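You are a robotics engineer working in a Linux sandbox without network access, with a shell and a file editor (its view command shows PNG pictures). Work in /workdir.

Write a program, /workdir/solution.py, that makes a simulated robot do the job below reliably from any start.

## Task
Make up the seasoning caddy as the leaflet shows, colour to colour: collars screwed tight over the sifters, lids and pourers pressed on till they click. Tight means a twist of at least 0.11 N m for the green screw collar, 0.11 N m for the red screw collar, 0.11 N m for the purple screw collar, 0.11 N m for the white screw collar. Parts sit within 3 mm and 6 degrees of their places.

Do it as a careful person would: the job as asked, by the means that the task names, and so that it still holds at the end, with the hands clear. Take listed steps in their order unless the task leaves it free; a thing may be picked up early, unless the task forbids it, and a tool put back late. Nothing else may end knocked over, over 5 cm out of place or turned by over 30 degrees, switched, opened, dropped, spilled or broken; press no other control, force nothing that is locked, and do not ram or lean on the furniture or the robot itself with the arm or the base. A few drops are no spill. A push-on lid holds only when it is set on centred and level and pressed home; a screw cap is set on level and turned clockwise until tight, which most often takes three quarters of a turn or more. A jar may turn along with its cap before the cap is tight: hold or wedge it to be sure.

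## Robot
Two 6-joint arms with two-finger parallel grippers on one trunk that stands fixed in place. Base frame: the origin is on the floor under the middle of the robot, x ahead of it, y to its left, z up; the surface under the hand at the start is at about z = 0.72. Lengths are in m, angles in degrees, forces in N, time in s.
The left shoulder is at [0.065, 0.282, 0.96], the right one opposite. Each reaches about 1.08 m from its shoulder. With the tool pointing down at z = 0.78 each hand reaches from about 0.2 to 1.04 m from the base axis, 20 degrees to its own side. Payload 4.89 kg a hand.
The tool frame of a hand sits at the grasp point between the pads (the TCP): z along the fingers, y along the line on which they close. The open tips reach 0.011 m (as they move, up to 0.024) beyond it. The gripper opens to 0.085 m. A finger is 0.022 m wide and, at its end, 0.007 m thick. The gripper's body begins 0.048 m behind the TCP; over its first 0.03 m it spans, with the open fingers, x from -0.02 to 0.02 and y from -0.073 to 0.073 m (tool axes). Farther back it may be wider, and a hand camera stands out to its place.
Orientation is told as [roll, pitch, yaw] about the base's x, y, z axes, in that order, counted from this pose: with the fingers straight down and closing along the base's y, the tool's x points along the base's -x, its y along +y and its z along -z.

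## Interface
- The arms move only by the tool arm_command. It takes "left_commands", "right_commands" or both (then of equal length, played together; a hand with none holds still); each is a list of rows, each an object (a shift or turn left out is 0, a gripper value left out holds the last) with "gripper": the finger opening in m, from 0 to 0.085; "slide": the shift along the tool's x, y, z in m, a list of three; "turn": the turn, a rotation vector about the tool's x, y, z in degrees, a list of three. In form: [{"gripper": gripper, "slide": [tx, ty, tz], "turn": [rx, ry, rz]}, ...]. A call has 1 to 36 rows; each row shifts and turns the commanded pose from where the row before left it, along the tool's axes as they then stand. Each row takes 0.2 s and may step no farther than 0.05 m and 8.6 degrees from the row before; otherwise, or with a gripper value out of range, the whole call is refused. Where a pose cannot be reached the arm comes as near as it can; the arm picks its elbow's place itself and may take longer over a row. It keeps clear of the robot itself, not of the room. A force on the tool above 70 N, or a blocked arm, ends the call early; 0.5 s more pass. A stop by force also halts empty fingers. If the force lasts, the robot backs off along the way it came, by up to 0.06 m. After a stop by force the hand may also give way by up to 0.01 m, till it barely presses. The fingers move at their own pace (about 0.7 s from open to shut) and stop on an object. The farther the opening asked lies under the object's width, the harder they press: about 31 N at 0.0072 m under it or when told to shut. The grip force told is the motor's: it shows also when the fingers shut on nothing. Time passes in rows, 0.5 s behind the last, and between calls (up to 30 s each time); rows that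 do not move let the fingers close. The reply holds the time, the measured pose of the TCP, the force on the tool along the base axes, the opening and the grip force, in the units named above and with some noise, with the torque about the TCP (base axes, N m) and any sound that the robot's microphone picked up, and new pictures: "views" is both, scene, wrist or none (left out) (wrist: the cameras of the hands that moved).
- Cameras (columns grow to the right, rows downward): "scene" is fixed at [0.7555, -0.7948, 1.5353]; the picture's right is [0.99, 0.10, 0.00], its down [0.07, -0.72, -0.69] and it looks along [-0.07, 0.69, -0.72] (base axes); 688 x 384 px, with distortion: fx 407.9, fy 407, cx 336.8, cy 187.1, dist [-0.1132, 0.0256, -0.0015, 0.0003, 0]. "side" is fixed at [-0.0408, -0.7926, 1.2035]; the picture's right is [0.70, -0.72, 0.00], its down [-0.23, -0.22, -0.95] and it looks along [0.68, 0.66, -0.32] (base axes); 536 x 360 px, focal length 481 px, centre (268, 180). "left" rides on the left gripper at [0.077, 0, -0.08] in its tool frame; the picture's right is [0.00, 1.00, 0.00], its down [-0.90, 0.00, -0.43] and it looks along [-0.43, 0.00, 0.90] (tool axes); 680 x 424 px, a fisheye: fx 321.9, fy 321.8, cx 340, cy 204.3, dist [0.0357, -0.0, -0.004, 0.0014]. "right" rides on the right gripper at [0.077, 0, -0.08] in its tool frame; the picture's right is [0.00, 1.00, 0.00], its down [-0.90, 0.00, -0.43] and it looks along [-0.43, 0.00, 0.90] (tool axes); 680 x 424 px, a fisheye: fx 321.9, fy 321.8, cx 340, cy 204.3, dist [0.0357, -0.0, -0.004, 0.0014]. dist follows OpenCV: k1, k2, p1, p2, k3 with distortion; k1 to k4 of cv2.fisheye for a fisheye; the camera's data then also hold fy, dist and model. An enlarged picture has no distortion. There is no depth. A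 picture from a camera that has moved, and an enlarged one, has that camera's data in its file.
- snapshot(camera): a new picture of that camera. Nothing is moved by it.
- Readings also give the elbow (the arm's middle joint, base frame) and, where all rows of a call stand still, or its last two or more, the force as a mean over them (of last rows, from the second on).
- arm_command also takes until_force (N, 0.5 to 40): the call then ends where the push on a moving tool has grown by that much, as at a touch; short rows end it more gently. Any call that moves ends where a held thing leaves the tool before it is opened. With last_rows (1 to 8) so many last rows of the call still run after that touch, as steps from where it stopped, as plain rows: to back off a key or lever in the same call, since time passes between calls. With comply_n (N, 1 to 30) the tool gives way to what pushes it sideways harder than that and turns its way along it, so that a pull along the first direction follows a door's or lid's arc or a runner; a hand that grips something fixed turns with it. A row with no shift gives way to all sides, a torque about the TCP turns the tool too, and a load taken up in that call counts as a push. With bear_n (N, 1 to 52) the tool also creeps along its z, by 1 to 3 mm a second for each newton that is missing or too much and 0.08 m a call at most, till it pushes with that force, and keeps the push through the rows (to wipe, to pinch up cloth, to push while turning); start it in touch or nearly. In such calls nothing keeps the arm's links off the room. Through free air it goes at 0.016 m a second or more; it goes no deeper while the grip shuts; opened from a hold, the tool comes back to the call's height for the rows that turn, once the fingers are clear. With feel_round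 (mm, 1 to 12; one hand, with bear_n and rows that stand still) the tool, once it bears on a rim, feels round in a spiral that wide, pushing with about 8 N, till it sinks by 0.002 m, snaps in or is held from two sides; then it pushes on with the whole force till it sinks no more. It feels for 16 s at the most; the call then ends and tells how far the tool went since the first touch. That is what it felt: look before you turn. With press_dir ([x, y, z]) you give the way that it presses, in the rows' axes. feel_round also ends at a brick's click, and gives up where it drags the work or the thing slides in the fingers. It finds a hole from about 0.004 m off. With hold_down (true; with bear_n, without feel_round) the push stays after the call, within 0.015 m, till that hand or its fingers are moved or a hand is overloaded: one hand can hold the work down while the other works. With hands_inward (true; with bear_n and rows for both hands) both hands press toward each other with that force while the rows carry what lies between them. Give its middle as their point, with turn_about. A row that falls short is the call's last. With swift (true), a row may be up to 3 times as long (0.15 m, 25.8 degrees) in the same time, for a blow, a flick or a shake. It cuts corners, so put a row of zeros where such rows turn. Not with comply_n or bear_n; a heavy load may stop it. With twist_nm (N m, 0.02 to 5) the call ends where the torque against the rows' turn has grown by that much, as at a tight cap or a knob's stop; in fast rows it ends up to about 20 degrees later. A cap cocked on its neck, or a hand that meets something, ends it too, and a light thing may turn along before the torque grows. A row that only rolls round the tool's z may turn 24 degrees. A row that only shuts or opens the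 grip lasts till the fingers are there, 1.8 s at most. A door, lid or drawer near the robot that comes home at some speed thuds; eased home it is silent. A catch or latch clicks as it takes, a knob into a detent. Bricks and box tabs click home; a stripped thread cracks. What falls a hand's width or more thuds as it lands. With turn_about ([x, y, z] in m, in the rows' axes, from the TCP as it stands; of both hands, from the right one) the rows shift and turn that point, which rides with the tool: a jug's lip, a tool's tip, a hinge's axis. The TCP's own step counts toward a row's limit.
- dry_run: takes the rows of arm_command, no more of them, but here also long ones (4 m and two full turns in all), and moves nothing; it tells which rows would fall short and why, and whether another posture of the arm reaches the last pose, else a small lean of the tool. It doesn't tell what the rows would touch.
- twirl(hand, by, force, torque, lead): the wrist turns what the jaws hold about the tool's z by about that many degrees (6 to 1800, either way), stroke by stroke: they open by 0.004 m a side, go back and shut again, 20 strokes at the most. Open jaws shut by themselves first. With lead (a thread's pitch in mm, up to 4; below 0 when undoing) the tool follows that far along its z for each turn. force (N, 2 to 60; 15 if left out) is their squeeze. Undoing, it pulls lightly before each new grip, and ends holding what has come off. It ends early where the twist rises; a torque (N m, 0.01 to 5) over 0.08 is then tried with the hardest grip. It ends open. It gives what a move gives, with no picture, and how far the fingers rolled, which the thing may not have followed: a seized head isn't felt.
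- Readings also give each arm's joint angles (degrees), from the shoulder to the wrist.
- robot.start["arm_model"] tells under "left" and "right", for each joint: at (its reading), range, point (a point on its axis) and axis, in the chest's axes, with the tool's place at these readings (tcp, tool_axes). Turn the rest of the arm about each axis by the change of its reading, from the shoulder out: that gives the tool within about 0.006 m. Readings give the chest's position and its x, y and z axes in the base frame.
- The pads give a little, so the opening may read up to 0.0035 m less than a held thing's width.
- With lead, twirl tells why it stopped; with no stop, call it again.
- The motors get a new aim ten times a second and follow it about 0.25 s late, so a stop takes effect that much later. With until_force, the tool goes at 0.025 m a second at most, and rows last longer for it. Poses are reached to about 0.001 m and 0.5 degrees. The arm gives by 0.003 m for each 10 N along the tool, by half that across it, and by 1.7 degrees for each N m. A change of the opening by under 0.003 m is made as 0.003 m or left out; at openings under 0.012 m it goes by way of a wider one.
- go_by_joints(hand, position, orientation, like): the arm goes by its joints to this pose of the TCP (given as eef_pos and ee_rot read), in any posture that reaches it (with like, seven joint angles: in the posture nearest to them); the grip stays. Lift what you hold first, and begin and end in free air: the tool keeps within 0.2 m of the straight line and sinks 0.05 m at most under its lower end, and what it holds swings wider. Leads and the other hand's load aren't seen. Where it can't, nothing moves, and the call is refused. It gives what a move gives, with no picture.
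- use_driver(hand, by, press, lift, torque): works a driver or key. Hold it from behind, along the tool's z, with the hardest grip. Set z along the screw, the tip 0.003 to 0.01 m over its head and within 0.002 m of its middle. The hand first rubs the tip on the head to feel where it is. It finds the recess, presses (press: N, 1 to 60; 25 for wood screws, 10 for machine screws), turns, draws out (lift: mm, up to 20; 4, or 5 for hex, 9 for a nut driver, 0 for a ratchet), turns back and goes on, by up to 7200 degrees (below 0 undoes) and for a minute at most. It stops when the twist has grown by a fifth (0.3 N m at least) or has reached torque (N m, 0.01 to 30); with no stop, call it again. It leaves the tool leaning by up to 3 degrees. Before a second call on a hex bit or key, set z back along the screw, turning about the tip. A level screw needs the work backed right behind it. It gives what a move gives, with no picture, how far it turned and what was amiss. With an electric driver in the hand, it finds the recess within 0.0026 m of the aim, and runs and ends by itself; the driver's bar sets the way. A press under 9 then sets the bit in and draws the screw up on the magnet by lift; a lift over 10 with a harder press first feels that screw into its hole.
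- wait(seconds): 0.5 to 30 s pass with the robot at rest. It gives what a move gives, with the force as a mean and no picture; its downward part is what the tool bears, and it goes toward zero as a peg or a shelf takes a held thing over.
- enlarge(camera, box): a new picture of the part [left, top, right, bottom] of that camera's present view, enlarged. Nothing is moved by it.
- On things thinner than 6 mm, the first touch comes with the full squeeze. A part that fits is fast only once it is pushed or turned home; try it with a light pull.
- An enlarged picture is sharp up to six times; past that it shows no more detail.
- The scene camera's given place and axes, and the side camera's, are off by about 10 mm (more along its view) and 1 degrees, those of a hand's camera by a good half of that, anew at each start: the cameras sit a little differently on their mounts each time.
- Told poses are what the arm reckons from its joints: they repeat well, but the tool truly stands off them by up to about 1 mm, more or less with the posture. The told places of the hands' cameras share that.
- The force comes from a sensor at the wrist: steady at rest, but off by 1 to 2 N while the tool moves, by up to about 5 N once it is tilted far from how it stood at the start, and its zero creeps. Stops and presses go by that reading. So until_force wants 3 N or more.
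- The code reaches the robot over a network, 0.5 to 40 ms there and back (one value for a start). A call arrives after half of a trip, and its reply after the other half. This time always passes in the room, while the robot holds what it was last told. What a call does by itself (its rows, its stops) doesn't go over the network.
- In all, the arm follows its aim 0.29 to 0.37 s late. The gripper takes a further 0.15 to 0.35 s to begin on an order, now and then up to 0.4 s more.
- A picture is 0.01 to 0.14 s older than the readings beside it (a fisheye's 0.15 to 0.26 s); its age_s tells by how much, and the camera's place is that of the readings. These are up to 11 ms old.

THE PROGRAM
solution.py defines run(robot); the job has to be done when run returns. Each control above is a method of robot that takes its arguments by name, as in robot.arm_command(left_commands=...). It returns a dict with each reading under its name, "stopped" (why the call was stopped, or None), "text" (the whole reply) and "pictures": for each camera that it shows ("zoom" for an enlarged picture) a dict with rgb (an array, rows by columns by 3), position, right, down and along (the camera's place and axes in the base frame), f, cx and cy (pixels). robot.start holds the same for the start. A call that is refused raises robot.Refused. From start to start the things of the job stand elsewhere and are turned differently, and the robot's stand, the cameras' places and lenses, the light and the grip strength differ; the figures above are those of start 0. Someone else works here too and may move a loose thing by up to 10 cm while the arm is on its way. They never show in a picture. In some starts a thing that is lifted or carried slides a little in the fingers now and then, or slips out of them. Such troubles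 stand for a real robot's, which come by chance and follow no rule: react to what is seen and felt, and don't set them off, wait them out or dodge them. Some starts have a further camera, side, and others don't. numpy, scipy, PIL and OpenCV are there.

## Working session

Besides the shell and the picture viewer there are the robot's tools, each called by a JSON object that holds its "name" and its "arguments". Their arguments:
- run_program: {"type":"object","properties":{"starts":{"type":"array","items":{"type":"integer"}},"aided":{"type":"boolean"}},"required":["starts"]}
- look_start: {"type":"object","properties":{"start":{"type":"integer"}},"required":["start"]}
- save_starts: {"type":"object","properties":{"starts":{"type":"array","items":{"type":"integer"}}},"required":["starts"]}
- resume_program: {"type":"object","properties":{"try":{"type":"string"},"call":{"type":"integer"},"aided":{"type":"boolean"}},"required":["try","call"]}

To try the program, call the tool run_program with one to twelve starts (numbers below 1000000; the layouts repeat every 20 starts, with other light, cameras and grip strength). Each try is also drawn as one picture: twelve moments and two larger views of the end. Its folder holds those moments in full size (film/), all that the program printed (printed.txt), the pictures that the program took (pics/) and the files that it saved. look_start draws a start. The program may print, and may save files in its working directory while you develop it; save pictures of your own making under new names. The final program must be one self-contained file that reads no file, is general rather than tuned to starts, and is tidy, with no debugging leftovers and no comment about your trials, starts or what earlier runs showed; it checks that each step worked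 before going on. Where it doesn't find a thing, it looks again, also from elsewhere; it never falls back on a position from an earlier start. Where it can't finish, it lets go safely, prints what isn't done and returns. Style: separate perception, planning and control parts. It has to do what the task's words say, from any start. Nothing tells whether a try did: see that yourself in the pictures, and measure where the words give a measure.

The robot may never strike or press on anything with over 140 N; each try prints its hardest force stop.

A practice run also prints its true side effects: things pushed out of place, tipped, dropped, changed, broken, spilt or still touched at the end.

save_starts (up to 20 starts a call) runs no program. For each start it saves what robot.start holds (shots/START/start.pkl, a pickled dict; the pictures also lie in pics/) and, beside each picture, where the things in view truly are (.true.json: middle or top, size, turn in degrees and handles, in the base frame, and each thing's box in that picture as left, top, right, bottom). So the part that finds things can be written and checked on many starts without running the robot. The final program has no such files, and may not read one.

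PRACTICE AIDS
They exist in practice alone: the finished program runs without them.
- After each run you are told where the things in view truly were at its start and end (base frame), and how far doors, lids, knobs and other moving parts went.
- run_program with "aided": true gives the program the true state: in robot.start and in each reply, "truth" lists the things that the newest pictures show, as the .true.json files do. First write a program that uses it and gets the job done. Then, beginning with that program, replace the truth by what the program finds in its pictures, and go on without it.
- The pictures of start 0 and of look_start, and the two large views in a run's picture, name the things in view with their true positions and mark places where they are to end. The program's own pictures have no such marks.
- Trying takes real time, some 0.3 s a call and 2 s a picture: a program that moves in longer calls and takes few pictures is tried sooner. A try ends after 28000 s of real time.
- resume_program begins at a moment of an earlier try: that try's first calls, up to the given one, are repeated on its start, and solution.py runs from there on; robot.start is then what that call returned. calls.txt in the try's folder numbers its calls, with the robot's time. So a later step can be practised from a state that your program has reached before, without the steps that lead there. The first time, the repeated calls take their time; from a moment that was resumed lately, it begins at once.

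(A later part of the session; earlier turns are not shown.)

```bash
cd /workdir && cat src/30_caddy.py src/40_detect.py
```

```text
# ======================================================================================================================
# Perception: the table as seen from above
# ======================================================================================================================

class Plan:
    """A grid over a part of the table on which pictures are laid out; columns run along x and rows along y."""

    def __init__(self, area, step):
        self.origin, self.step = np.array(area[:2], float), step
        xs, ys = (np.arange(area[i], area[i + 2], step, dtype=np.float32) for i in (0, 1))
        self.x, self.y = np.meshgrid(xs, ys)

    def layers(self, views, height):
        """For each view: the window of the grid that it covers, its picture there at this height, and where it holds."""
        for view in views:
            side = len(view.rgb)
            rays = view.rays(np.array([[0, 0], [side, 0], [0, side], [side, side]]))
            drop = view.camera.p[2] - TABLE - height
            corners = view.camera.p[:2] + rays[:, :2] * (drop / np.maximum(-rays[:, 2:], 0.2))
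            low = np.maximum((corners.min(0) - self.origin) / self.step, 0).astype(int)
            high = np.minimum((corners.max(0) - self.origin) / self.step, self.x.shape[::-1]).astype(int)
            if (high - low).min() < 8:
                continue
            window = np.s_[low[1]:high[1], low[0]:high[0]]
            x, y = self.x[window], self.y[window]
            pixels = view.project(np.dstack([x, y, np.full_like(x, TABLE + height)]))
            steep = np.hypot(x - view.camera.p[0], y - view.camera.p[1]) < 1.15 * drop
            yield window, view.colours(pixels), view.sees(pixels) & steep

    def mean(self, views, height, measure):
        """The mean over the views of measure(picture), and the number of views behind each cell."""
        total, count = None, np.zeros(self.x.shape, np.float32)
        for window, picture, valid in self.layers(views, height):
            values = measure(picture)
            if total is None:
                total = np.zeros(self.x.shape + values.shape[2:], np.float32)
            total[window] += values * valid[..., None]
            count[window] += valid
        return total / np.maximum(count, 1)[..., None], count

    def place(self, row, column):
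        return float(self.x[row, column]), float(self.y[row, column])


def around(point, reach):
    return point[0] - reach, point[1] - reach, point[0] + reach, point[1] + reach


def tint(rgb):
    """Redness, yellowness and lightness on a log scale, so that the first two hardly change with the light."""
    red, green, blue = np.moveaxis(np.log(np.asarray(rgb, np.float32) + 12), -1, 0)
    return np.stack([red - green, (red + green) / 2 - blue, (red + green + blue) / 3], -1)


def table_tint(view):
    """The tint of the greyest half of a picture, which carries the camera's colour cast."""
    tints = tint(view.smooth[::8, ::8]).reshape(-1, 3)
    chroma = np.hypot(tints[:, 0], tints[:, 1])
    return np.median(tints[chroma <= np.median(chroma)], axis=0)


def caddy_template(yaw, step):
    """The caddy's tints from above with a rim of table round it, and the mask of that patch."""
    grid = np.arange(-round(0.17 / step), round(0.17 / step) + 1) * step
    x, y, _ = np.moveaxis(np.dstack([*np.meshgrid(grid, grid), np.zeros((len(grid),) * 2)]) @ turn("z", yaw), -1, 0)
    picture = np.full(x.shape + (3,), PAINT["grey"], np.float32)
    picture[(abs(x) < CADDY_HALF[0]) & (abs(y) < CADDY_HALF[1])] = PAINT["oak"]
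    for colour, (column, row) in POCKETS.items():
        aside = abs(x - column * POCKET_PITCH[0])
        picture[(aside < POCKET_HALF) & (abs(y - row * POCKET_PITCH[1]) < POCKET_HALF)] = 0.5 * np.array(PAINT[colour])
        picture[(aside < TAG_HALF[0]) & (abs(y - row * TAG_ROW) < TAG_HALF[1])] = PAINT[colour]
    mask = (abs(x) < CADDY_HALF[0] + 0.012) & (abs(y) < CADDY_HALF[1] + 0.012)
    tints = tint(picture)
    tints = (tints - tints[mask].mean(0)) * mask[..., None] * (1, 1, 0.5)
    return (tints / np.linalg.norm(tints)).astype(np.float32), mask.astype(np.float32)


def match_caddy(views, area, yaws, step):
    """The caddy's rough pose by its colours, and the correlation of the match."""
    plan = Plan(area, step)
    tints, count = plan.mean(views, CADDY_HEIGHT, tint)
    tints = (tints - np.median(tints[count > 0], axis=0)) * (count > 0)[..., None] * np.float32((1, 1, 0.5))
    best = (-1.0, None)
    for yaw in yaws:
        template, mask = caddy_template(yaw, step)
        product = sum(cv2.filter2D(tints[..., c], -1, template[..., c], borderType=0) for c in range(3))
        sums = cv2.filter2D(tints, -1, mask, borderType=0)
        power = cv2.filter2D((tints ** 2).sum(2), -1, mask, borderType=0) - (sums ** 2).sum(2) / mask.sum()
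        score = product / np.sqrt(np.maximum(power, 0.02 * mask.sum()))
        cell = np.unravel_index(score.argmax(), score.shape)
        if score[cell] > best[0]:
            best = (float(score[cell]), Pose.flat(*plan.place(*cell), yaw=yaw))
    return best[1], best[0]


def search_caddy(views):
    rough, _ = match_caddy(views, WORK_AREA, np.radians(np.arange(0, 360, 6)), 0.004)
    return match_caddy(views, around(rough.p, 0.19), rough.yaw + np.radians(np.arange(-5, 6)), 0.002)


def fit_caddy(views, guess):
    """The caddy's exact pose from the edges of its top and its name tags."""
    edges = caddy_edges()
    step, quality = align(lambda x: [(view, edges.placed(guess.nudged(x))) for view in views],
                          (0.005, 0.005, 0, 0, 0, 0.03), (0.004, 0.003, 0.002, 0.001, 0.001))
    return guess.nudged(step), quality


MOUNT_SPREADS = np.array([0.02, 0.02, 0, 0, 0, 0.05, 0.008, 0.008, 0.008, 0.012, 0.012, 0.012])


def mounted_scene(views, caddy, x):
    """The caddy's edges, nudged by x[:6], in views whose camera is moved on its mount by x[6:]."""
    placed = caddy_edges().placed(caddy.nudged(x[:6]))
    return [(view.mounted(x[6:]), placed) for view in views]


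def caddy_in_picture(view, caddy):
    """The caddy's edges, placed so that they fit one view however its camera may be off."""
    rough, _ = match_caddy([view], around(caddy.p, 0.19), caddy.yaw + np.radians(np.arange(-4, 5)), 0.002)
    toward_eye = rough.R.T @ unit(view.camera.p - rough.p)
    starts = [np.append(distance * toward_eye, np.zeros(3)) for distance in (0.008, -0.008, 0.016, -0.016, 0.024, -0.024)]
    edges = caddy_edges()
    x, _ = best_alignment(lambda x: [(view, edges.placed(rough.nudged(x)))], (0.005, 0.005, 0.008, 0.01, 0.01, 0.02),
                          (0.004, 0.003, 0.003, 0.002, 0.002, 0.001, 0.001), starts)
    return edges.placed(rough.nudged(x))


def rough_mount(views, caddy):
    """Roughly how a hand's camera sits on its mount, and the caddy's pose, from views that each show all of it."""
    seen = [view.project(caddy_in_picture(view, caddy).points[::16]) for view in views]

    def misfit(scaled):
        pairs = mounted_scene(views, caddy, scaled * MOUNT_SPREADS)
        gaps = [view.project(placed.points[::16]) - pixels for (view, placed), pixels in zip(pairs, seen)]
        return np.concatenate([np.ravel(gaps) / 2, scaled])

    x = least_squares(misfit, np.zeros(len(MOUNT_SPREADS)), loss="soft_l1").x * MOUNT_SPREADS
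    return x[6:], caddy.nudged(x[:6])


def exact_mount(views, error, caddy):
    """Refines a mount's error and the caddy's pose by the caddy's edges. Also returns the quality of the fit."""
    start = np.concatenate([np.zeros(6), error])
    x, quality = align(lambda x: mounted_scene(views, caddy, start + x), MOUNT_SPREADS, (0.003, 0.002, 0.0015, 0.0015))
    return error + x[6:], caddy.nudged(x[:6]), quality


# ======================================================================================================================
# Perception: finding the parts
# ======================================================================================================================

def edge_field(picture):
    """Sharp edges as (cos, sin) of twice their normal's angle and a strength, all between -1 and 1."""
    logs = np.log(picture + 20)
    along_x, along_y = (cv2.Sobel(logs, -1, *order, scale=1 / 8) for order in ((1, 0), (0, 1)))
    xx, yy, xy = ((a * b) @ np.ones(3, np.float32) for a, b in ((along_x,) * 2, (along_y,) * 2, (along_x, along_y)))
    power = xx + yy
    floor = 0.0012 + 0.7 * cv2.GaussianBlur(power, (0, 0), 3)
    return np.dstack([xx - yy, 2 * xy, power]) / (power + floor)[..., None]


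def outline_match(edge_map, edges, step):
    """How well the edges, taken as flat, lie on the edge field when they are put at each cell."""
    size = int(np.abs(edges.points[:, :2]).max() / step) + 3
    angles = 2 * np.arctan2(edges.tangents[:, 0], -edges.tangents[:, 1])
    columns, rows = np.round(edges.points[:, :2] / step + size).astype(int).T
    score = 0
    for channel, values in enumerate((np.cos(angles), np.sin(angles))):
        kernel = np.zeros((2 * size + 1,) * 2, np.float32)
        np.add.at(kernel, (rows, columns), values / len(values))
        score = score + cv2.filter2D(edge_map[..., channel], -1, kernel, borderType=0)
    return score


def peaks(score, least, spacing):
    tops = (score >= least) & (score == cv2.dilate(score, np.ones((spacing, spacing))))
    return sorted(zip(*np.nonzero(tops)), key=lambda cell: -score[cell])


def propose(views, area, kinds):
    """Rough poses at which the outlines of these kinds of part show at their heights."""
    plan = Plan(area, 0.001)
    fields = {}

    def match(height, edges):
        if height not in fields:
            fields[height] = plan.mean(views, height, edge_field)[0]
        return outline_match(fields[height], edges, plan.step)

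    def best_turn(height, edges, angles):
        scores = np.stack([match(height, edges.placed(Pose.flat(0, 0, 0, angle))) for angle in angles])
        return scores.max(0), angles[scores.argmax(0)]

    proposals = []
    for kind in kinds:
        shape = SHAPES[kind]
        tops = [contour[:3] for contour in shape.contours if not contour[3]]
        score = np.mean([match(contour[1], contour_edges(*contour)) for contour in tops if not contour[0]], axis=0)
        yaws = np.zeros_like(score)
        if shape.square:
            fill, yaws = best_turn(tops[-1][1], contour_edges(*tops[-1]), np.radians(np.arange(0, 90, 6)))
            score = 0.6 * fill + 0.4 * score
        proposals += [Thing(kind, "", Pose.flat(*plan.place(*cell), yaw=yaws[cell]), score[cell])
                      for cell in peaks(score, 0.2, 21)[:30]]
    if "pourer" in kinds:
        radius = SHAPES["pourer"].radius
        outline = [rectangle_edges((0, 0, 0), POURER_CAP / 2, radius, 0.002, 12)]
        outline += [line_edges((0.017, side * 0.0037, 0), (0.037, side * 0.0022, 0), 10) for side in (-1, 1)]
        score, headings = best_turn(radius, Edges.joined(outline), np.radians(np.arange(0, 360, 10)))
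        yellowness = cv2.blur(plan.mean(views, radius, tint)[0][..., 1], (13, 13))
        score = score * (yellowness > np.median(yellowness) + 0.3)
        proposals += [Thing("pourer", "", lying_pose(*plan.place(*cell), headings[cell]), score[cell])
                      for cell in peaks(score, 0.17, 21)[:20]]
    return proposals


def best_views(views, point, count):
    """The views that show a point most nearly from above, with room round it."""
    ring = point + 0.025 * np.array([[0, 0, 0], [1, 0, 0], [-1, 0, 0], [0, 1, 0], [0, -1, 0]])
    showing = [view for view in views if view.sees(view.project(ring)[None]).all()]
    return sorted(showing, key=lambda view: np.linalg.norm(view.camera.p - point))[:count]


def fit_on_table(thing, views, reaches=(0.003, 0.002, 0.0015, 0.001), starts=()):
    """The thing slid and turned on its support until its edges fit the views, with the fit's quality as its score."""
    middle = thing.middle

    def pose(x):
        R = turn("z", x[2])
        return Pose(middle + (x[0], x[1], 0) + R @ (thing.pose.p - middle), R @ thing.pose.R)

    spreads = (0.005, 0.005, 0.1 * (thing.shape.square or thing.lying))
    x, quality = best_alignment(lambda x: [(view, part_edges(thing.kind, pose(x), view)) for view in views],
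                                spreads, reaches, starts)
    return Thing(thing.kind, thing.colour, pose(x), quality)


def fit_seated(thing, view, above):
    """A seated part slid and turned until its edges, from this height on it upward, fit the view."""
    def pose(x):
        return thing.pose.nudged((x[0], x[1], 0, 0, 0, x[2]))

    spreads = (0.002, 0.002, 0.08 * (thing.shape.square and above < thing.shape.height / 2))
    x, quality = best_alignment(lambda x: [(view, part_edges(thing.kind, pose(x), view, above))], spreads,
                                (0.002, 0.0015, 0.001, 0.0007, 0.0005, 0.0005), ring_of_starts(0.0025))
    return Thing(thing.kind, thing.colour, pose(x), quality)


def paint_points(thing, view):
    """Points on a part, in the world, where the view shows its colour."""
    eye = thing.pose.to_local(view.camera.p)
    if thing.shape.square:
        bands = [contour_edges(True, height, 0.0242) for height in np.linspace(0.038, 0.051, 5)]
    elif thing.kind == "pourer":
        bands = [contour_edges(False, height, 0.014) for height in np.linspace(0.003, 0.015, 5)]
    else:
        rings = {"collar": ((0.022, 0.016), (0.016, 0.021)), "sifter": ((0.011, 0.0155), (0.011, 0.0165)),
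                 "lid": ((0.011, 0.004), (0.011, 0.0115), (0.011, 0.017))}[thing.kind]
        return thing.pose.to_world(np.concatenate([contour_edges(False, *ring).points for ring in rings]))
    band = Edges.joined(bands)
    outward = np.cross(band.tangents, UP)
    outward *= np.sign((outward * band.points).sum(1))[:, None]
    return thing.pose.to_world(band.points[(unit(eye - band.points) * outward).sum(1) > 0.15])


def paint_of(thing, views):
    """A part's tint against the table's, and how much its lightness varies from point to point."""
    samples, spreads = [], []
    for view in views:
        pixels = view.project(paint_points(thing, view))[None]
        if pixels.size and view.sees(pixels).sum() > 20:
            tints = tint(view.colours(pixels)[view.sees(pixels)]) - table_tint(view)
            samples.append(tints)
            spreads.append(np.diff(np.percentile(tints[:, 2], (10, 90)))[0])
    if not samples:
        return np.full(3, np.nan), np.nan
    return np.median(np.concatenate(samples), axis=0), np.median(spreads)


def ring_lightness(thing, view, radius):
    """The lightness round a circle in the plane of a part's top."""
    points = thing.pose.to_world(contour_edges(False, thing.shape.height, radius).points)
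    return tint(view.colours(view.project(points)[None]))[0, :, 2]


def sieve_signature(thing, views):
    """How strongly the lightness goes up and down twelve times round the sifter's outer ring of holes."""
    return np.max([abs(np.fft.rfft(ring_lightness(thing, view, 0.0115))[12]) / 28 for view in views])


def colour_name(paint, choices):
    """Which of the colours a tint is, or None."""
    chroma, hue = np.hypot(paint[0], paint[1]), np.arctan2(paint[1], paint[0])
    if "white" in choices and chroma < 0.17:
        return "white" if paint[2] > -0.1 else None
    gaps = {name: abs(wrap(hue - np.arctan2(*tint(PAINT[name])[1::-1]))) for name in choices if name != "white"}
    name = min(gaps, key=gaps.get)
    return name if chroma > 0.12 and gaps[name] < np.radians(28) else None


def identify(thing, views):
    """Names the colour of a fitted part; None where the pictures do not show such a part after all."""
    paint, spread = paint_of(thing, views)
    if np.isnan(spread):
        return None
    if thing.kind in ("sifter", "lid", "collar"):
        if (sieve_signature(thing, views) > 0.09 and np.hypot(*paint[:2]) < 0.17) != (thing.kind == "sifter"):
            return None
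    if thing.kind == "sifter":
        return "grey"
    if thing.kind == "lid" and spread > 0.22:
        return None
    if thing.kind == "collar":
        middle = np.array([tint(view.colours(view.project(thing.pose.to_world([[UP * 0.022]]))))[0, 0] - table_tint(view)
                           for view in views])
        if np.median(np.linalg.norm(middle - paint, axis=1)) < 0.3:
            return None
    if thing.kind == "pourer" and np.hypot(*paint[:2]) < 0.35:
        return None
    return colour_name(paint, thing.shape.colours)


def least_fit(thing):
    """The quality of a fit from which on a close view bears a part out; glass shows fewer of its edges."""
    return 0.35 if thing.shape.square else 0.45


def looks_like(thing, view):
    """Whether a close view, with the hand's shadow in it, leaves a part's colour as it was named."""
    paint, _ = paint_of(thing, [view])
    if np.isnan(paint[0]):
        return True
    if thing.colour in ("white", "grey"):
        return np.hypot(*paint[:2]) < 0.25
    return colour_name(paint, [name for name in thing.shape.colours if name != "white"]) == thing.colour


def detect(views, area, kinds, ruled_out):
    """The parts of these kinds on the table within the area, surest first. ruled_out(point) bars a place."""
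    found = []
    for guess in sorted(propose(views, area, kinds), key=lambda guess: -guess.score):
        showing = best_views(views, guess.middle, 5)
        if not showing or ruled_out(guess.middle):
            continue
        if any(other.score > guess.score + 0.85 and np.hypot(*(guess.middle - other.middle)[:2]) < 0.03 for other in found):
            continue
        thing = fit_on_table(guess, showing)
        if thing.score < 0.55 and identify(thing, showing):
            thing = fit_on_table(guess, showing, starts=ring_of_starts(0.004))
        thing.colour = identify(thing, showing) if thing.score > 0.35 else None
        thing.score += guess.score
        if thing.colour and thing.score > 0.7:
            found.append(thing)
    kept = []
    for thing in sorted(found, key=lambda thing: -thing.score):
        if all(np.hypot(*(thing.middle - other.middle)[:2]) > 0.9 * (thing.shape.radius + other.shape.radius)
               for other in kept):
            kept.append(thing)
    return kept


def leaflet_edges():
    half, top = LEAFLET_HALF_WIDTH, np.array([np.tan(LEAFLET_LEAN), 0, 1]) * LEAFLET_HEIGHT
    sides = [line_edges((0, side, 0) + 0.05 * top, (0, side, 0) + 0.5 * top, 20) for side in (-half, half)]
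    return Edges.joined(sides + [line_edges((0, 0.01 - half, 0), (0, half - 0.01, 0), 40)])


def find_leaflet(views, caddy):
    """The middle of the leaflet's lower edge, with x toward its back, and the quality of the fit.

    That edge shows as a long step up to white with print behind it, somewhere beyond the caddy.
    """
    def step_up(picture):
        light = np.pad(tint(picture)[..., 2:], ((0, 0), (3, 2), (0, 0)), mode="edge")
        return np.clip(light[:, 5:] - light[:, :-5], 0, 0.4)

    plan = Plan(WORK_AREA, 0.002)
    printed = cv2.blur(plan.mean(views, 0.03, edge_field)[0][..., 2], (25, 1))
    evidence = plan.mean(views, 0.004, step_up)[0][..., 0] * np.minimum(np.pad(printed, ((0, 0), (0, 22)))[:, 22:], 0.2)
    evidence *= plan.x > caddy.p[0] + CADDY_HALF[1]
    along = np.arange(-135, 136)
    yaws = np.radians(np.arange(-20, 20.1, 0.5))
    score, best_yaw = np.zeros_like(evidence), np.zeros_like(evidence)
    for yaw in yaws:
        kernel = np.zeros((len(along),) * 2, np.float32)
        rows, columns = (np.round(along * factor).astype(int) + 135 for factor in (np.cos(yaw), -np.sin(yaw)))
        kernel[rows, columns] = np.where(abs(along) * plan.step < LEAFLET_HALF_WIDTH, 1, -1)
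        here = cv2.filter2D(evidence, -1, kernel, borderType=0)
        best_yaw[here > score] = yaw
        score = np.maximum(score, here)
    fits = []
    for cell in peaks(score, 0.4 * score.max(), 21)[:4]:
        guess = Pose.flat(*plan.place(*cell), yaw=best_yaw[cell])
        near = sorted(views, key=lambda view: np.linalg.norm(view.camera.p - guess.p))[:8]
        x, quality = align(lambda x: [(view, leaflet_edges().placed(guess.nudged(x))) for view in near],
                           (0.005, 0.02, 0, 0, 0, 0.02), (0.02, 0.015, 0.01, 0.006, 0.004, 0.003))
        fits.append((guess.nudged(x), quality))
    return max(fits, key=lambda fit: fit[1])


def bare_table(views, area):
    """A plan of the area, and for each cell how far it is from anything that is not seen as smooth table."""
    plan = Plan(area, 0.002)
    edges, count = plan.mean(views, 0.005, edge_field)
    busy = (cv2.blur(edges[..., 2], (3, 3)) > 0.22) | (count == 0)
    busy[[0, -1]] = busy[:, [0, -1]] = True
    return plan, cv2.distanceTransform((~busy).astype(np.uint8), cv2.DIST_L2, 5) * plan.step


def fit_in_hand(thing, view):
    """How a held part sits in the tool frame, sought near how it sat before, and the quality of the fit.

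    One picture tells little about depth and tilt, so these are left as they were unless it shows a clear change.
    """
    grip = thing.pose
    pivot = Pose(grip.to_world(UP * np.clip(grip.to_local(np.zeros(3))[2], 0, thing.shape.height)))
    about_pivot = pivot.inverse() @ grip
    free = np.array([0.003, 0.001, 0.003, 0.01, 0.05, 0.01 * (thing.shape.square or abs(grip.R[2, 2]) < 0.9)])

    def held(x):
        return pivot.nudged(x) @ about_pivot

    def scene(x):
        return [(view, part_edges(thing.kind, view.tool @ held(x), view))]

    reaches = (0.002, 0.0015, 0.001, 0.0007, 0.0005)
    steady = align(scene, free * (1, 1, 0, 0, 0, 1), reaches)
    slides = itertools.product((0, -0.003, 0.003), (0, 0.003, 0.007, -0.003), (0, -0.15, 0.15))
    starts = [np.array([along, 0, down, 0, tilt, 0]) for along, down, tilt in slides] if steady[1] < 0.7 else []
    best = best_alignment(scene, free, reaches, starts)
    slight = abs(best[0][2]) < 0.0012 and abs(best[0][4]) < np.radians(2.5)
    x, quality = steady if steady[1] > best[1] - (0.1 if slight else 0.0) else best
    return held(x), quality
```

```bash
cd /workdir && cat src/50_plan.py src/60_arm.py
```

```text
# ======================================================================================================================
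# Planning: reach, clearance, grasps and paths
# ======================================================================================================================

POINTING_DOWN = np.diag([-1.0, 1.0, -1.0])
CARRY_HEIGHT = TABLE + 0.145  # above the tallest loose part, wherever that may have been put
FINGER_GAP = 0.004  # between an open finger and the part
TIP_HEIGHTS = {"jar": 0.040, "cruet": 0.062, "sifter": 0.0065, "collar": 0.003, "lid": 0.0028, "pourer": 0.004}
STANDING_UP_LEANS = np.radians((55, 35))


def hand_pose(position, yaw, pitch=0.0):
    """The tool pointing down, leant by pitch about its closing axis, then turned by yaw."""
    return Pose(np.asarray(position, float), turn("z", yaw) @ turn("y", pitch) @ POINTING_DOWN)


class Kinematics:
    """One arm's joint chain, built from the robot's own model."""

    def __init__(self, model, chest):
        used = [i for i, axis in enumerate(model["axis"]) if np.linalg.norm(axis) > 0.5]
        self.used = used
        self.axes = unit(np.array(model["axis"])[used] @ chest.R.T)
        self.points = chest.to_world(np.array(model["point"])[used])
        self.home = np.radians(model["at"])[used]
        self.limits = np.radians(model["range"])[used].T
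        self.tool = chest @ Pose(np.array(model["tcp"]), Rotation.from_matrix(np.array(model["tool_axes"]).T).as_matrix())
        self.base = self.points[0]
        self.home_bearing = self.bearing(self.tool.p)

    def bearing(self, point):
        return np.arctan2(point[1] - self.base[1], point[0] - self.base[0])

    def forward(self, joints):
        """The tool's pose, and a point on each joint's axis with that axis."""
        turns = Rotation.from_rotvec(self.axes * (joints - self.home)[:, None]).as_matrix()
        frame, points, axes = Pose(np.zeros(3)), [], []
        for R, point, axis in zip(turns, self.points, self.axes):
            points.append(frame.to_world(point))
            axes.append(frame.R @ axis)
            frame = frame @ Pose(point - R @ point, R)
        return frame @ self.tool, np.array(points), np.array(axes)

    def solve(self, pose):
        """Joint angles well inside their ranges that put the tool at the pose, in the arm's usual posture, or None."""
        joints = self.home.copy()
        swing = self.bearing(pose.p) - self.home_bearing
        joints[0] += swing * self.axes[0, 2]
        joints[-1] += wrap(pose.yaw - self.tool.yaw - swing) * np.sign(self.axes[-1, 2])
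        for _ in range(25):
            tool, points, axes = self.forward(joints)
            error = np.concatenate([pose.p - tool.p, 0.3 * Rotation.from_matrix(pose.R @ tool.R.T).as_rotvec()])
            if np.linalg.norm(error) < 3e-4:
                joints[-1] = wrap(joints[-1])
                low, high = self.limits + np.radians([[10, 8, 18, 10, 10, 8], [-10, -8, -8, -10, -10, -8]])
                inside = (joints > low).all() and (joints < high).all()
                return joints if inside and np.sin(joints[4]) * np.sin(self.home[4]) > 0.4 else None
            slopes = np.vstack([np.cross(axes, tool.p - points).T, 0.3 * axes.T])
            step = slopes.T @ np.linalg.solve(slopes @ slopes.T + 1e-4 * np.eye(6), error)
            joints += step * min(1.0, 0.4 / abs(step).max())
        return None

    def wrist_yaw(self, pose):
        """The tool's yaw, counted so that going from one such yaw to another keeps the last joint in its range."""
        reach = np.linalg.norm((pose.p - self.base)[:2])
        offset = self.axes[1] @ (self.tool.p - self.base)
        middle = self.bearing(pose.p) - np.arcsin(np.clip(offset / reach, -1, 1))
        return middle + wrap(pose.yaw - middle)

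    def link_points(self, joints):
        """Points along the middle of the forearm and the wrist."""
        points = self.forward(joints)[1]
        return np.concatenate([np.linspace(points[i], points[i + 1], 6) for i in (2, 3, 4)])


def hand_points(opening):
    """Points all over the hand's surface, in the tool frame."""
    clouds = []
    for index, (low, high) in enumerate(hand_boxes(opening)):
        spacing = 0.006 if index < 4 else 0.014
        counts = np.ceil((high - low) / spacing).astype(int) + 1
        cells = np.array(list(itertools.product(*map(range, counts))))
        clouds.append(low + (high - low) * cells[((cells == 0) | (cells == counts - 1)).any(1)] / (counts - 1))
    return np.concatenate(clouds)


class Scene:
    """What is known to be where: the caddy with the parts seated in it, the loose parts and the leaflet."""

    def __init__(self, caddy, leaflet):
        self.caddy, self.leaflet = caddy, leaflet
        self.loose = []
        self.seated = {}  # (kind, colour of the pocket) -> pose in the caddy's frame
        self.doubted = []
        self.spots = []

    def seated_thing(self, kind, colour):
        return Thing(kind, colour if kind != "sifter" else "grey", self.caddy @ self.seated[kind, colour])

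    def place_of(self, kind, colour):
        """Where a part is to end."""
        if kind not in BASE_OF:
            return pocket_pose(self.caddy, colour)
        return self.seated_thing(BASE_OF[kind], colour).pose.shifted(UP * SEAT_HEIGHTS[kind])

    def take_in(self, found):
        """Adds newly seen loose parts; they replace whatever was thought to lie at their places."""
        self.loose = found + [thing for thing in self.loose
                              if all(np.hypot(*(thing.middle - other.middle)[:2]) > 0.03 for other in found)]

    def write_off(self, thing):
        """Drops a part that a close look did not bear out, and doubts whatever is seen in its place later."""
        self.loose = [other for other in self.loose if other is not thing]
        self.doubted.append(thing)

    def likeliest(self, kind, colour):
        """The loose part that is most surely of this kind and fits this colour, or None."""
        def sureness(thing):
            doubts = sum(other.kind == kind and np.linalg.norm(other.middle - thing.middle) < 0.02 for other in self.doubted)
            return thing.score - 0.3 * doubts - np.maximum(np.linalg.norm(thing.middle - self.caddy.p) - 0.3, 0)

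        fitting = [thing for thing in self.loose if thing.kind == kind and thing.colour in (colour, "grey")]
        return max(fitting, key=sureness, default=None)

    def mark_spots(self, plan, bareness):
        """Notes where parts can be put down: where some lie now, and on bare table within the span that they cover."""
        sure = np.array([thing.middle for thing in self.loose if thing.score > 0.9] + [self.caddy.p])
        span = self.leaflet.to_local(sure)[:, :2]
        places = np.dstack([plan.x, plan.y, np.full_like(plan.x, TABLE)])[::8, ::8][bareness[::8, ::8] > 0.035]
        places = np.concatenate([places, sure[:-1]])
        local = self.leaflet.to_local(places)[:, :2]
        self.spots = list(places[((local > span.min(0) + 0.02) & (local < span.max(0) - 0.02)).all(1), :2])

    def ruled_out(self, point):
        """Whether no loose part can lie there."""
        depth, aside, _ = self.leaflet.to_local(point)
        return (depth > LEAFLET_DEPTH or (depth > 0 and abs(aside) < LEAFLET_HALF_WIDTH)
                or (abs(self.caddy.to_local(point)[:2]) < np.add(CADDY_HALF, 0.005)).all())

    def prisms(self, things):
        """Upright obstacles as (pose, half sizes of the core, radius round the core, top)."""
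        prisms = [(self.caddy, CADDY_HALF, 0.0, TABLE + CADDY_HEIGHT)]
        for thing in things:
            shape, pose = thing.shape, thing.pose
            top = pose.p[2] + shape.height
            if thing.lying:
                flat = Pose.flat(*thing.middle[:2], yaw=np.arctan2(pose.R[1, 2], pose.R[0, 2]))
                prisms += [(flat, (POURER_CAP / 2, shape.radius), 0.0, TABLE + 2 * shape.radius),
                           (flat.nudged((0.024, 0, 0, 0, 0, 0)), (0.012, 0), 0.004, TABLE + 0.018)]
            elif shape.square:
                prisms += [(pose, (0.02, 0.02), 0.004, top - 0.014), (pose, (0, 0), shape.contours[1][2] + 0.002, top)]
            elif thing.kind == "pourer":
                prisms += [(pose, (0, 0), shape.radius, pose.p[2] + POURER_CAP), (pose, (0, 0), 0.004, top)]
            else:
                prisms.append((pose, (0, 0), shape.radius, top))
        return prisms

    def clearance(self, points, ignored=()):
        """The least distance from the points to anything but the table, the ignored parts and the ignored pockets."""
        things = [thing for thing in self.loose if thing not in ignored]
        things += [self.seated_thing(*key) for key in self.seated if key[1] not in ignored]
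        depth, aside, height = self.leaflet.to_local(points).T
        face = height * np.sin(LEAFLET_LEAN) - depth * np.cos(LEAFLET_LEAN)
        card = np.max([face, -depth, abs(aside) - LEAFLET_HALF_WIDTH, height - LEAFLET_HEIGHT], axis=0)
        least = min(card.min() - 0.003, LEAFLET_DEPTH - depth.max())
        low, high = points.min(0), points.max(0)
        for pose, half, radius, top in self.prisms(things):
            away = np.maximum(low - pose.p, pose.p - high)[:2].max() - np.hypot(*half) - radius
            if max(away, low[2] - top) < least:
                beyond = abs(pose.to_local(points)[:, :2]) - half
                sideways = np.linalg.norm(np.maximum(beyond, 0), axis=1) + np.minimum(beyond.max(1), 0) - radius
                least = min(least, np.maximum(sideways, points[:, 2] - top).min())
        return least

    def room_for(self, chain, poses, body, ignored=()):
        """The least clearance of the body's points and the arm's links over the tool poses; -1 if out of reach."""
        least = 1.0
        for pose in poses:
            joints = chain.solve(pose)
            if joints is None:
                return -1.0
            links = self.clearance(chain.link_points(joints), ignored) - 0.06
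            least = min(least, links, self.clearance(pose.to_world(body), ignored))
        return least


def roomiest(scene, chain, poses, body, ignored, twist=0.0):
    """These tool poses, each come to from above, as far as there is room: most room first, then the wrist nearest to
    this twist from straight."""
    ranked = []
    for pose in poses:
        lowest = pose.to_world(body)[:, 2].min()
        stops = [pose.shifted(UP * rise) for rise in (max(CARRY_HEIGHT - lowest, 0.07), 0.06, 0.025, 0)]
        room = scene.room_for(chain, stops, body, ignored) if lowest > TABLE + 0.001 else 0
        if room > 0.002:
            ranked.append((min(room, 0.012) - 0.0012 * abs(wrap(pose.yaw - chain.bearing(pose.p) - twist)), pose))
    return [pose for _, pose in sorted(ranked, key=lambda entry: -entry[0])]


def free_spots(scene, chains):
    """Places at which to put a part down, well within the reach of these arms: most room first, and well spread."""
    def merit(spot):
        room = scene.clearance(np.array([[*spot, TABLE + 0.005]]))
        strain = sum(max(abs(np.linalg.norm(spot - chain.base[:2]) - 0.55) - 0.12, 0) for chain in chains)
        strain += max(np.linalg.norm(spot - scene.caddy.p[:2]) - 0.27, 0)
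        return min(room, 0.1) - 0.5 * strain if room > 0.045 else -np.inf

    chosen = []
    for value, spot in sorted(((merit(spot), spot) for spot in scene.spots), key=lambda entry: -entry[0]):
        if value > -np.inf and all(np.linalg.norm(spot - other) > 0.05 for other in chosen):
            chosen.append(spot)
    return chosen[:12]


def grip_width(thing):
    return 2 * thing.shape.radius


def open_hand(thing):
    """Points over the hand as it is opened to go round a part."""
    return hand_points(grip_width(thing) + 2 * FINGER_GAP)


def fitting_turns(thing):
    """The turns about its own axis that leave a part as good as before."""
    return np.radians(np.arange(0, 360, 90 if thing.shape.square else 15))


def upright_grasps(thing, lean):
    """Tool poses that take a standing part by its sides, leant by this much about the closing axis."""
    width = grip_width(thing)
    below_tcp = fingertip(width) * np.cos(lean) + 0.007 * abs(np.sin(lean))
    height = TIP_HEIGHTS[thing.kind] + below_tcp + 0.002 * abs(np.sin(lean))
    grasps = []
    for yaw in thing.pose.yaw + fitting_turns(thing):
        tool = hand_pose(thing.pose.p + UP * height, yaw, lean)
        grasps.append(tool.shifted(-(fingertip(width) - 0.006) * tool.R[:, 2] * (1, 1, 0)))
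    return grasps


def lying_grasps(thing, leans):
    """Tool poses that take a lying pourer across its cap, leant toward its spout by these angles."""
    heading = np.arctan2(thing.pose.R[1, 2], thing.pose.R[0, 2])
    grasps = []
    for lean, (about, sign) in itertools.product(leans, ((0, 1), (np.pi, -1))):
        tool = hand_pose(thing.pose.to_world(UP * 0.0125), heading + about, sign * lean)
        overlap = 0.003 if abs(lean) > 0.5 else 0.006
        grasps.append(tool.shifted((overlap - fingertip(grip_width(thing))) * tool.R[:, 2]))
    return grasps


def ways_to_bring(thing):
    """Ways to move a part that cannot be taken from straight above, best first.

    Each is a list of grasps and the attitude to put it down in. A lying pourer is taken aslant, so that a quarter
    turn of the hand stands it up; where there is no room for that, it is first laid elsewhere.
    """
    if not thing.lying:
        return [(upright_grasps(thing, lean), thing.pose.R) for lean in np.radians((0, 15, -15, 30, -30, 42))]
    return [(lying_grasps(thing, STANDING_UP_LEANS), np.eye(3))] + [
        (lying_grasps(thing, np.radians(leans)), thing.pose.R) for leans in ((0,), (20, -20), (-40,))]


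def glide(chain, start, end):
    """A function from 0..1 to the poses between two, with the wrist turning the way that its range allows."""
    yaws = chain.wrist_yaw(start), chain.wrist_yaw(end)
    leans = [turn("z", -yaw) @ pose.R for yaw, pose in zip(yaws, (start, end))]
    change = Rotation.from_matrix(leans[0].T @ leans[1]).as_rotvec()

    def between(share):
        R = turn("z", yaws[0] + share * (yaws[1] - yaws[0])) @ leans[0] @ Rotation.from_rotvec(share * change).as_matrix()
        return Pose(start.p + share * (end.p - start.p), R)

    return between, np.linalg.norm(end.p - start.p), abs(yaws[1] - yaws[0]) + np.linalg.norm(change)


def sampled(chain, corners, shift, angle):
    """Poses along the path through the corners, no farther apart than the shift and the angle."""
    poses = corners[:1]
    for start, end in zip(corners, corners[1:]):
        between, length, turned = glide(chain, start, end)
        poses += map(between, np.linspace(0, 1, int(max(length / shift, turned / angle)) + 2)[1:])
    return poses


def plan_path(scene, chain, start, end, body):
    """Poses that lead up, across and down to the end pose, no higher than it takes to clear everything; or None."""
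    sag = max(pose.p[2] - pose.to_world(body)[:, 2].min() for pose in (start, end))
    best = (-np.inf, None)
    for height in CARRY_HEIGHT + sag + np.arange(0, 0.16, 0.03):
        first, last = (pose.shifted(UP * max(0, height - pose.p[2])) for pose in (start, end))
        drawn_back = [pose.shifted((min(0, scene.leaflet.p[0] - 0.09 - pose.p[0]), 0, 0)) for pose in (first, last)]
        bow = glide(chain, first, last)[0](0.5)
        bow = bow.shifted((max(0, chain.base[0] + 0.45 - bow.p[0]), 0, 0))
        needed = np.clip(scene.room_for(chain, [first, last], body) - 0.002, 0.004, 0.02)
        for level in ([first, last], [first, bow, last], [first, *drawn_back, last]):
            spare = scene.room_for(chain, sampled(chain, level, 0.025, 0.25), body) - needed
            if spare > best[0]:
                best = (spare, level + [end])
            if spare >= 0:
                return best[1]
    return best[1] if best[0] > -0.003 else None


# ======================================================================================================================
# Control: one arm with its hand and camera
# ======================================================================================================================

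ROW_SHIFT, ROW_TURN, ROWS_PER_CALL = 0.047, np.radians(8.2), 36
FULL_OPENING = 0.085


class Setback(Exception):
    """A step did not work out, and may be tried again."""


class Missing(Setback):
    def __init__(self, thing):
        super().__init__(f"the {thing} is not where it was")
        self.thing = thing


class BadHold(Setback):
    """The part has to be put down and taken afresh."""


class CaddyMoved(Setback):
    """The caddy has to be looked for."""


class Stuck(Exception):
    """The job cannot go on."""


def rows_through(poses):
    steps = [a.inverse() @ b for a, b in zip(poses, poses[1:])]
    return [{"slide": step.p.tolist(), "turn": Rotation.from_matrix(step.R).as_rotvec(degrees=True).tolist()}
            for step in steps]


def pose_gap(a, b):
    """The distance and the angle between two poses."""
    return np.linalg.norm(a.p - b.p), Rotation.from_matrix(a.R.T @ b.R).magnitude()


class Arm:
    def __init__(self, robot, hand, readings):
        self.robot, self.hand, self.readings = robot, hand, readings
        chest = Pose(np.array(readings["chest position"]), np.array(readings["chest axes"]).T)
        self.chain = Kinematics(readings["arm_model"][hand], chest)
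        self.lens = readings["pictures"][hand]
        self.aim = self.pose  # the commanded pose, from which the rows of a call count
        self.mount_error = None
        self.heard = ""  # the sounds of its calls since this was last emptied
        self.held = None  # the part in the fingers, with its pose in the tool frame

    def reading(self, name):
        return np.array(self.readings[f"{self.hand}_{name}"])

    @property
    def pose(self):
        R = Rotation.from_euler("xyz", self.reading("ee_rot"), degrees=True).as_matrix()
        return Pose(self.reading("eef_pos"), R @ POINTING_DOWN)

    @property
    def opening(self):
        return float(self.reading("gripper_width"))

    def load(self):
        """A list with the held part at its place in the world, or an empty one."""
        return [self.held.at(self.pose @ self.held.pose)] if self.held else []

    def gripping(self):
        """Whether the fingers still have the held part between them."""
        return self.opening > grip_width(self.held) - 0.0055

    def body(self):
        """Points over the hand and what it holds, in the tool frame."""
        return np.concatenate([hand_points(self.opening)] + ([self.held.outline()] if self.held else []))

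    def call(self, name, **arguments):
        reply = getattr(self.robot, name)(**arguments)
        self.readings.update(reply)
        self.heard += " ".join(line for line in reply["text"].splitlines() if line.startswith("heard"))
        return reply

    def send(self, rows, **options):
        reply = self.call("arm_command", **{self.hand + "_commands": rows}, **options)
        if reply["stopped"]:
            self.aim = self.pose
        return reply

    def can_follow(self, corners):
        """Whether the robot finds the path within reach and clear of itself."""
        rows = rows_through(sampled(self.chain, [self.aim] + corners, 0.15, 0.6))
        return "fall short" not in self.robot.dry_run(**{self.hand + "_commands": rows})["text"]

    def move(self, target, pace=1.0, corrections=1):
        """Goes straight to the pose through free air, easing in and out, and checks that it got there."""
        between, length, angle = glide(self.chain, self.aim, target)
        if length < 0.0001 and angle < np.radians(0.1):
            return
        shares = np.linspace(0, 1, int(1.5 * max(length / ROW_SHIFT, angle / ROW_TURN) / pace) + 2)
        rows = rows_through([between(share ** 2 * (3 - 2 * share)) for share in shares]) + [{}]
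        for first in range(0, len(rows), ROWS_PER_CALL):
            stopped = self.send(rows[first:first + ROWS_PER_CALL])["stopped"]
            if stopped:
                raise Setback(f"the {self.hand} arm was stopped: {stopped}")
        distance, angle = pose_gap(self.pose, target)
        self.aim = target.shifted(0.3 * (self.pose.p - target.p))
        if distance > 0.002 or angle > np.radians(0.4):
            self.aim = self.pose
        if distance > 0.003 or angle > np.radians(2):
            if not corrections:
                raise Setback(f"the {self.hand} arm fell short by {distance * 1000:.0f} mm")
            self.move(target, pace, corrections - 1)

    def rise(self, height):
        """Goes straight up, unless the tool is that high already."""
        if height > self.pose.p[2] + 0.001:
            self.move(self.aim.shifted(UP * (height - self.aim.p[2])), pace=0.6)

    def feel_toward(self, target, force, row=0.004):
        """Goes slowly to the pose, but ends at a touch. Returns whether something was touched."""
        between, length, _ = glide(self.chain, self.aim, target)
        poses = [between(share) for share in np.linspace(0, 1, min(int(length / row), ROWS_PER_CALL - 2) + 2)]
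        self.aim = target
        return bool(self.send(rows_through(poses) + [{}], until_force=force)["stopped"])

    def twirl(self, degrees, torque):
        """Screws what is between the fingers by that much at most. Returns whether the twist rose to the torque."""
        reply = self.call("twirl", hand=self.hand, by=degrees, force=20, torque=torque,
                          lead=float(np.sign(degrees)) * THREAD_PITCH * 1000)
        self.aim = self.pose
        return "rose to the torque" in reply["text"]

    def set_opening(self, opening):
        self.send([{"gripper": float(np.clip(opening, 0, FULL_OPENING))}, {}])

    def picture(self, box):
        view = View(self.robot.enlarge(camera=self.hand, box=box)["pictures"]["zoom"], self.hand, self.pose, self.opening)
        return view if self.mount_error is None else view.calibrated(self.mount_error)

    def look(self, points):
        """An enlarged picture that takes in the points, as far as the camera can see them."""
        local = (self.pose @ CAMERA_IN_TOOL).to_local(points).reshape(-1, 1, 3)
        local[..., 2] = np.maximum(local[..., 2], 0.01)
        lens = self.lens
        matrix = np.array([[lens["f"], 0, lens["cx"]], [0, lens["fy"], lens["cy"]], [0, 0, 1]])
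        pixels = cv2.fisheye.projectPoints(local, np.zeros(3), np.zeros(3), matrix, lens["dist"])[0][:, 0]
        size = np.array(lens["rgb"].shape[1::-1])
        low, high = pixels.min(0).clip(0, size), pixels.max(0).clip(0, size)
        half = np.clip((high - low).max() / 2 + 22, 60, size.min() / 2)
        middle = np.clip((low + high) / 2, half, size - half)
        return self.picture([int(value) for value in (*(middle - half), *(middle + half))])

    def look_below(self):
        """A wide picture of the table straight under the camera."""
        height, width = self.lens["rgb"].shape[:2]
        return self.picture([int(0.23 * width), 0, int(0.77 * width), int(0.54 * height)])
```

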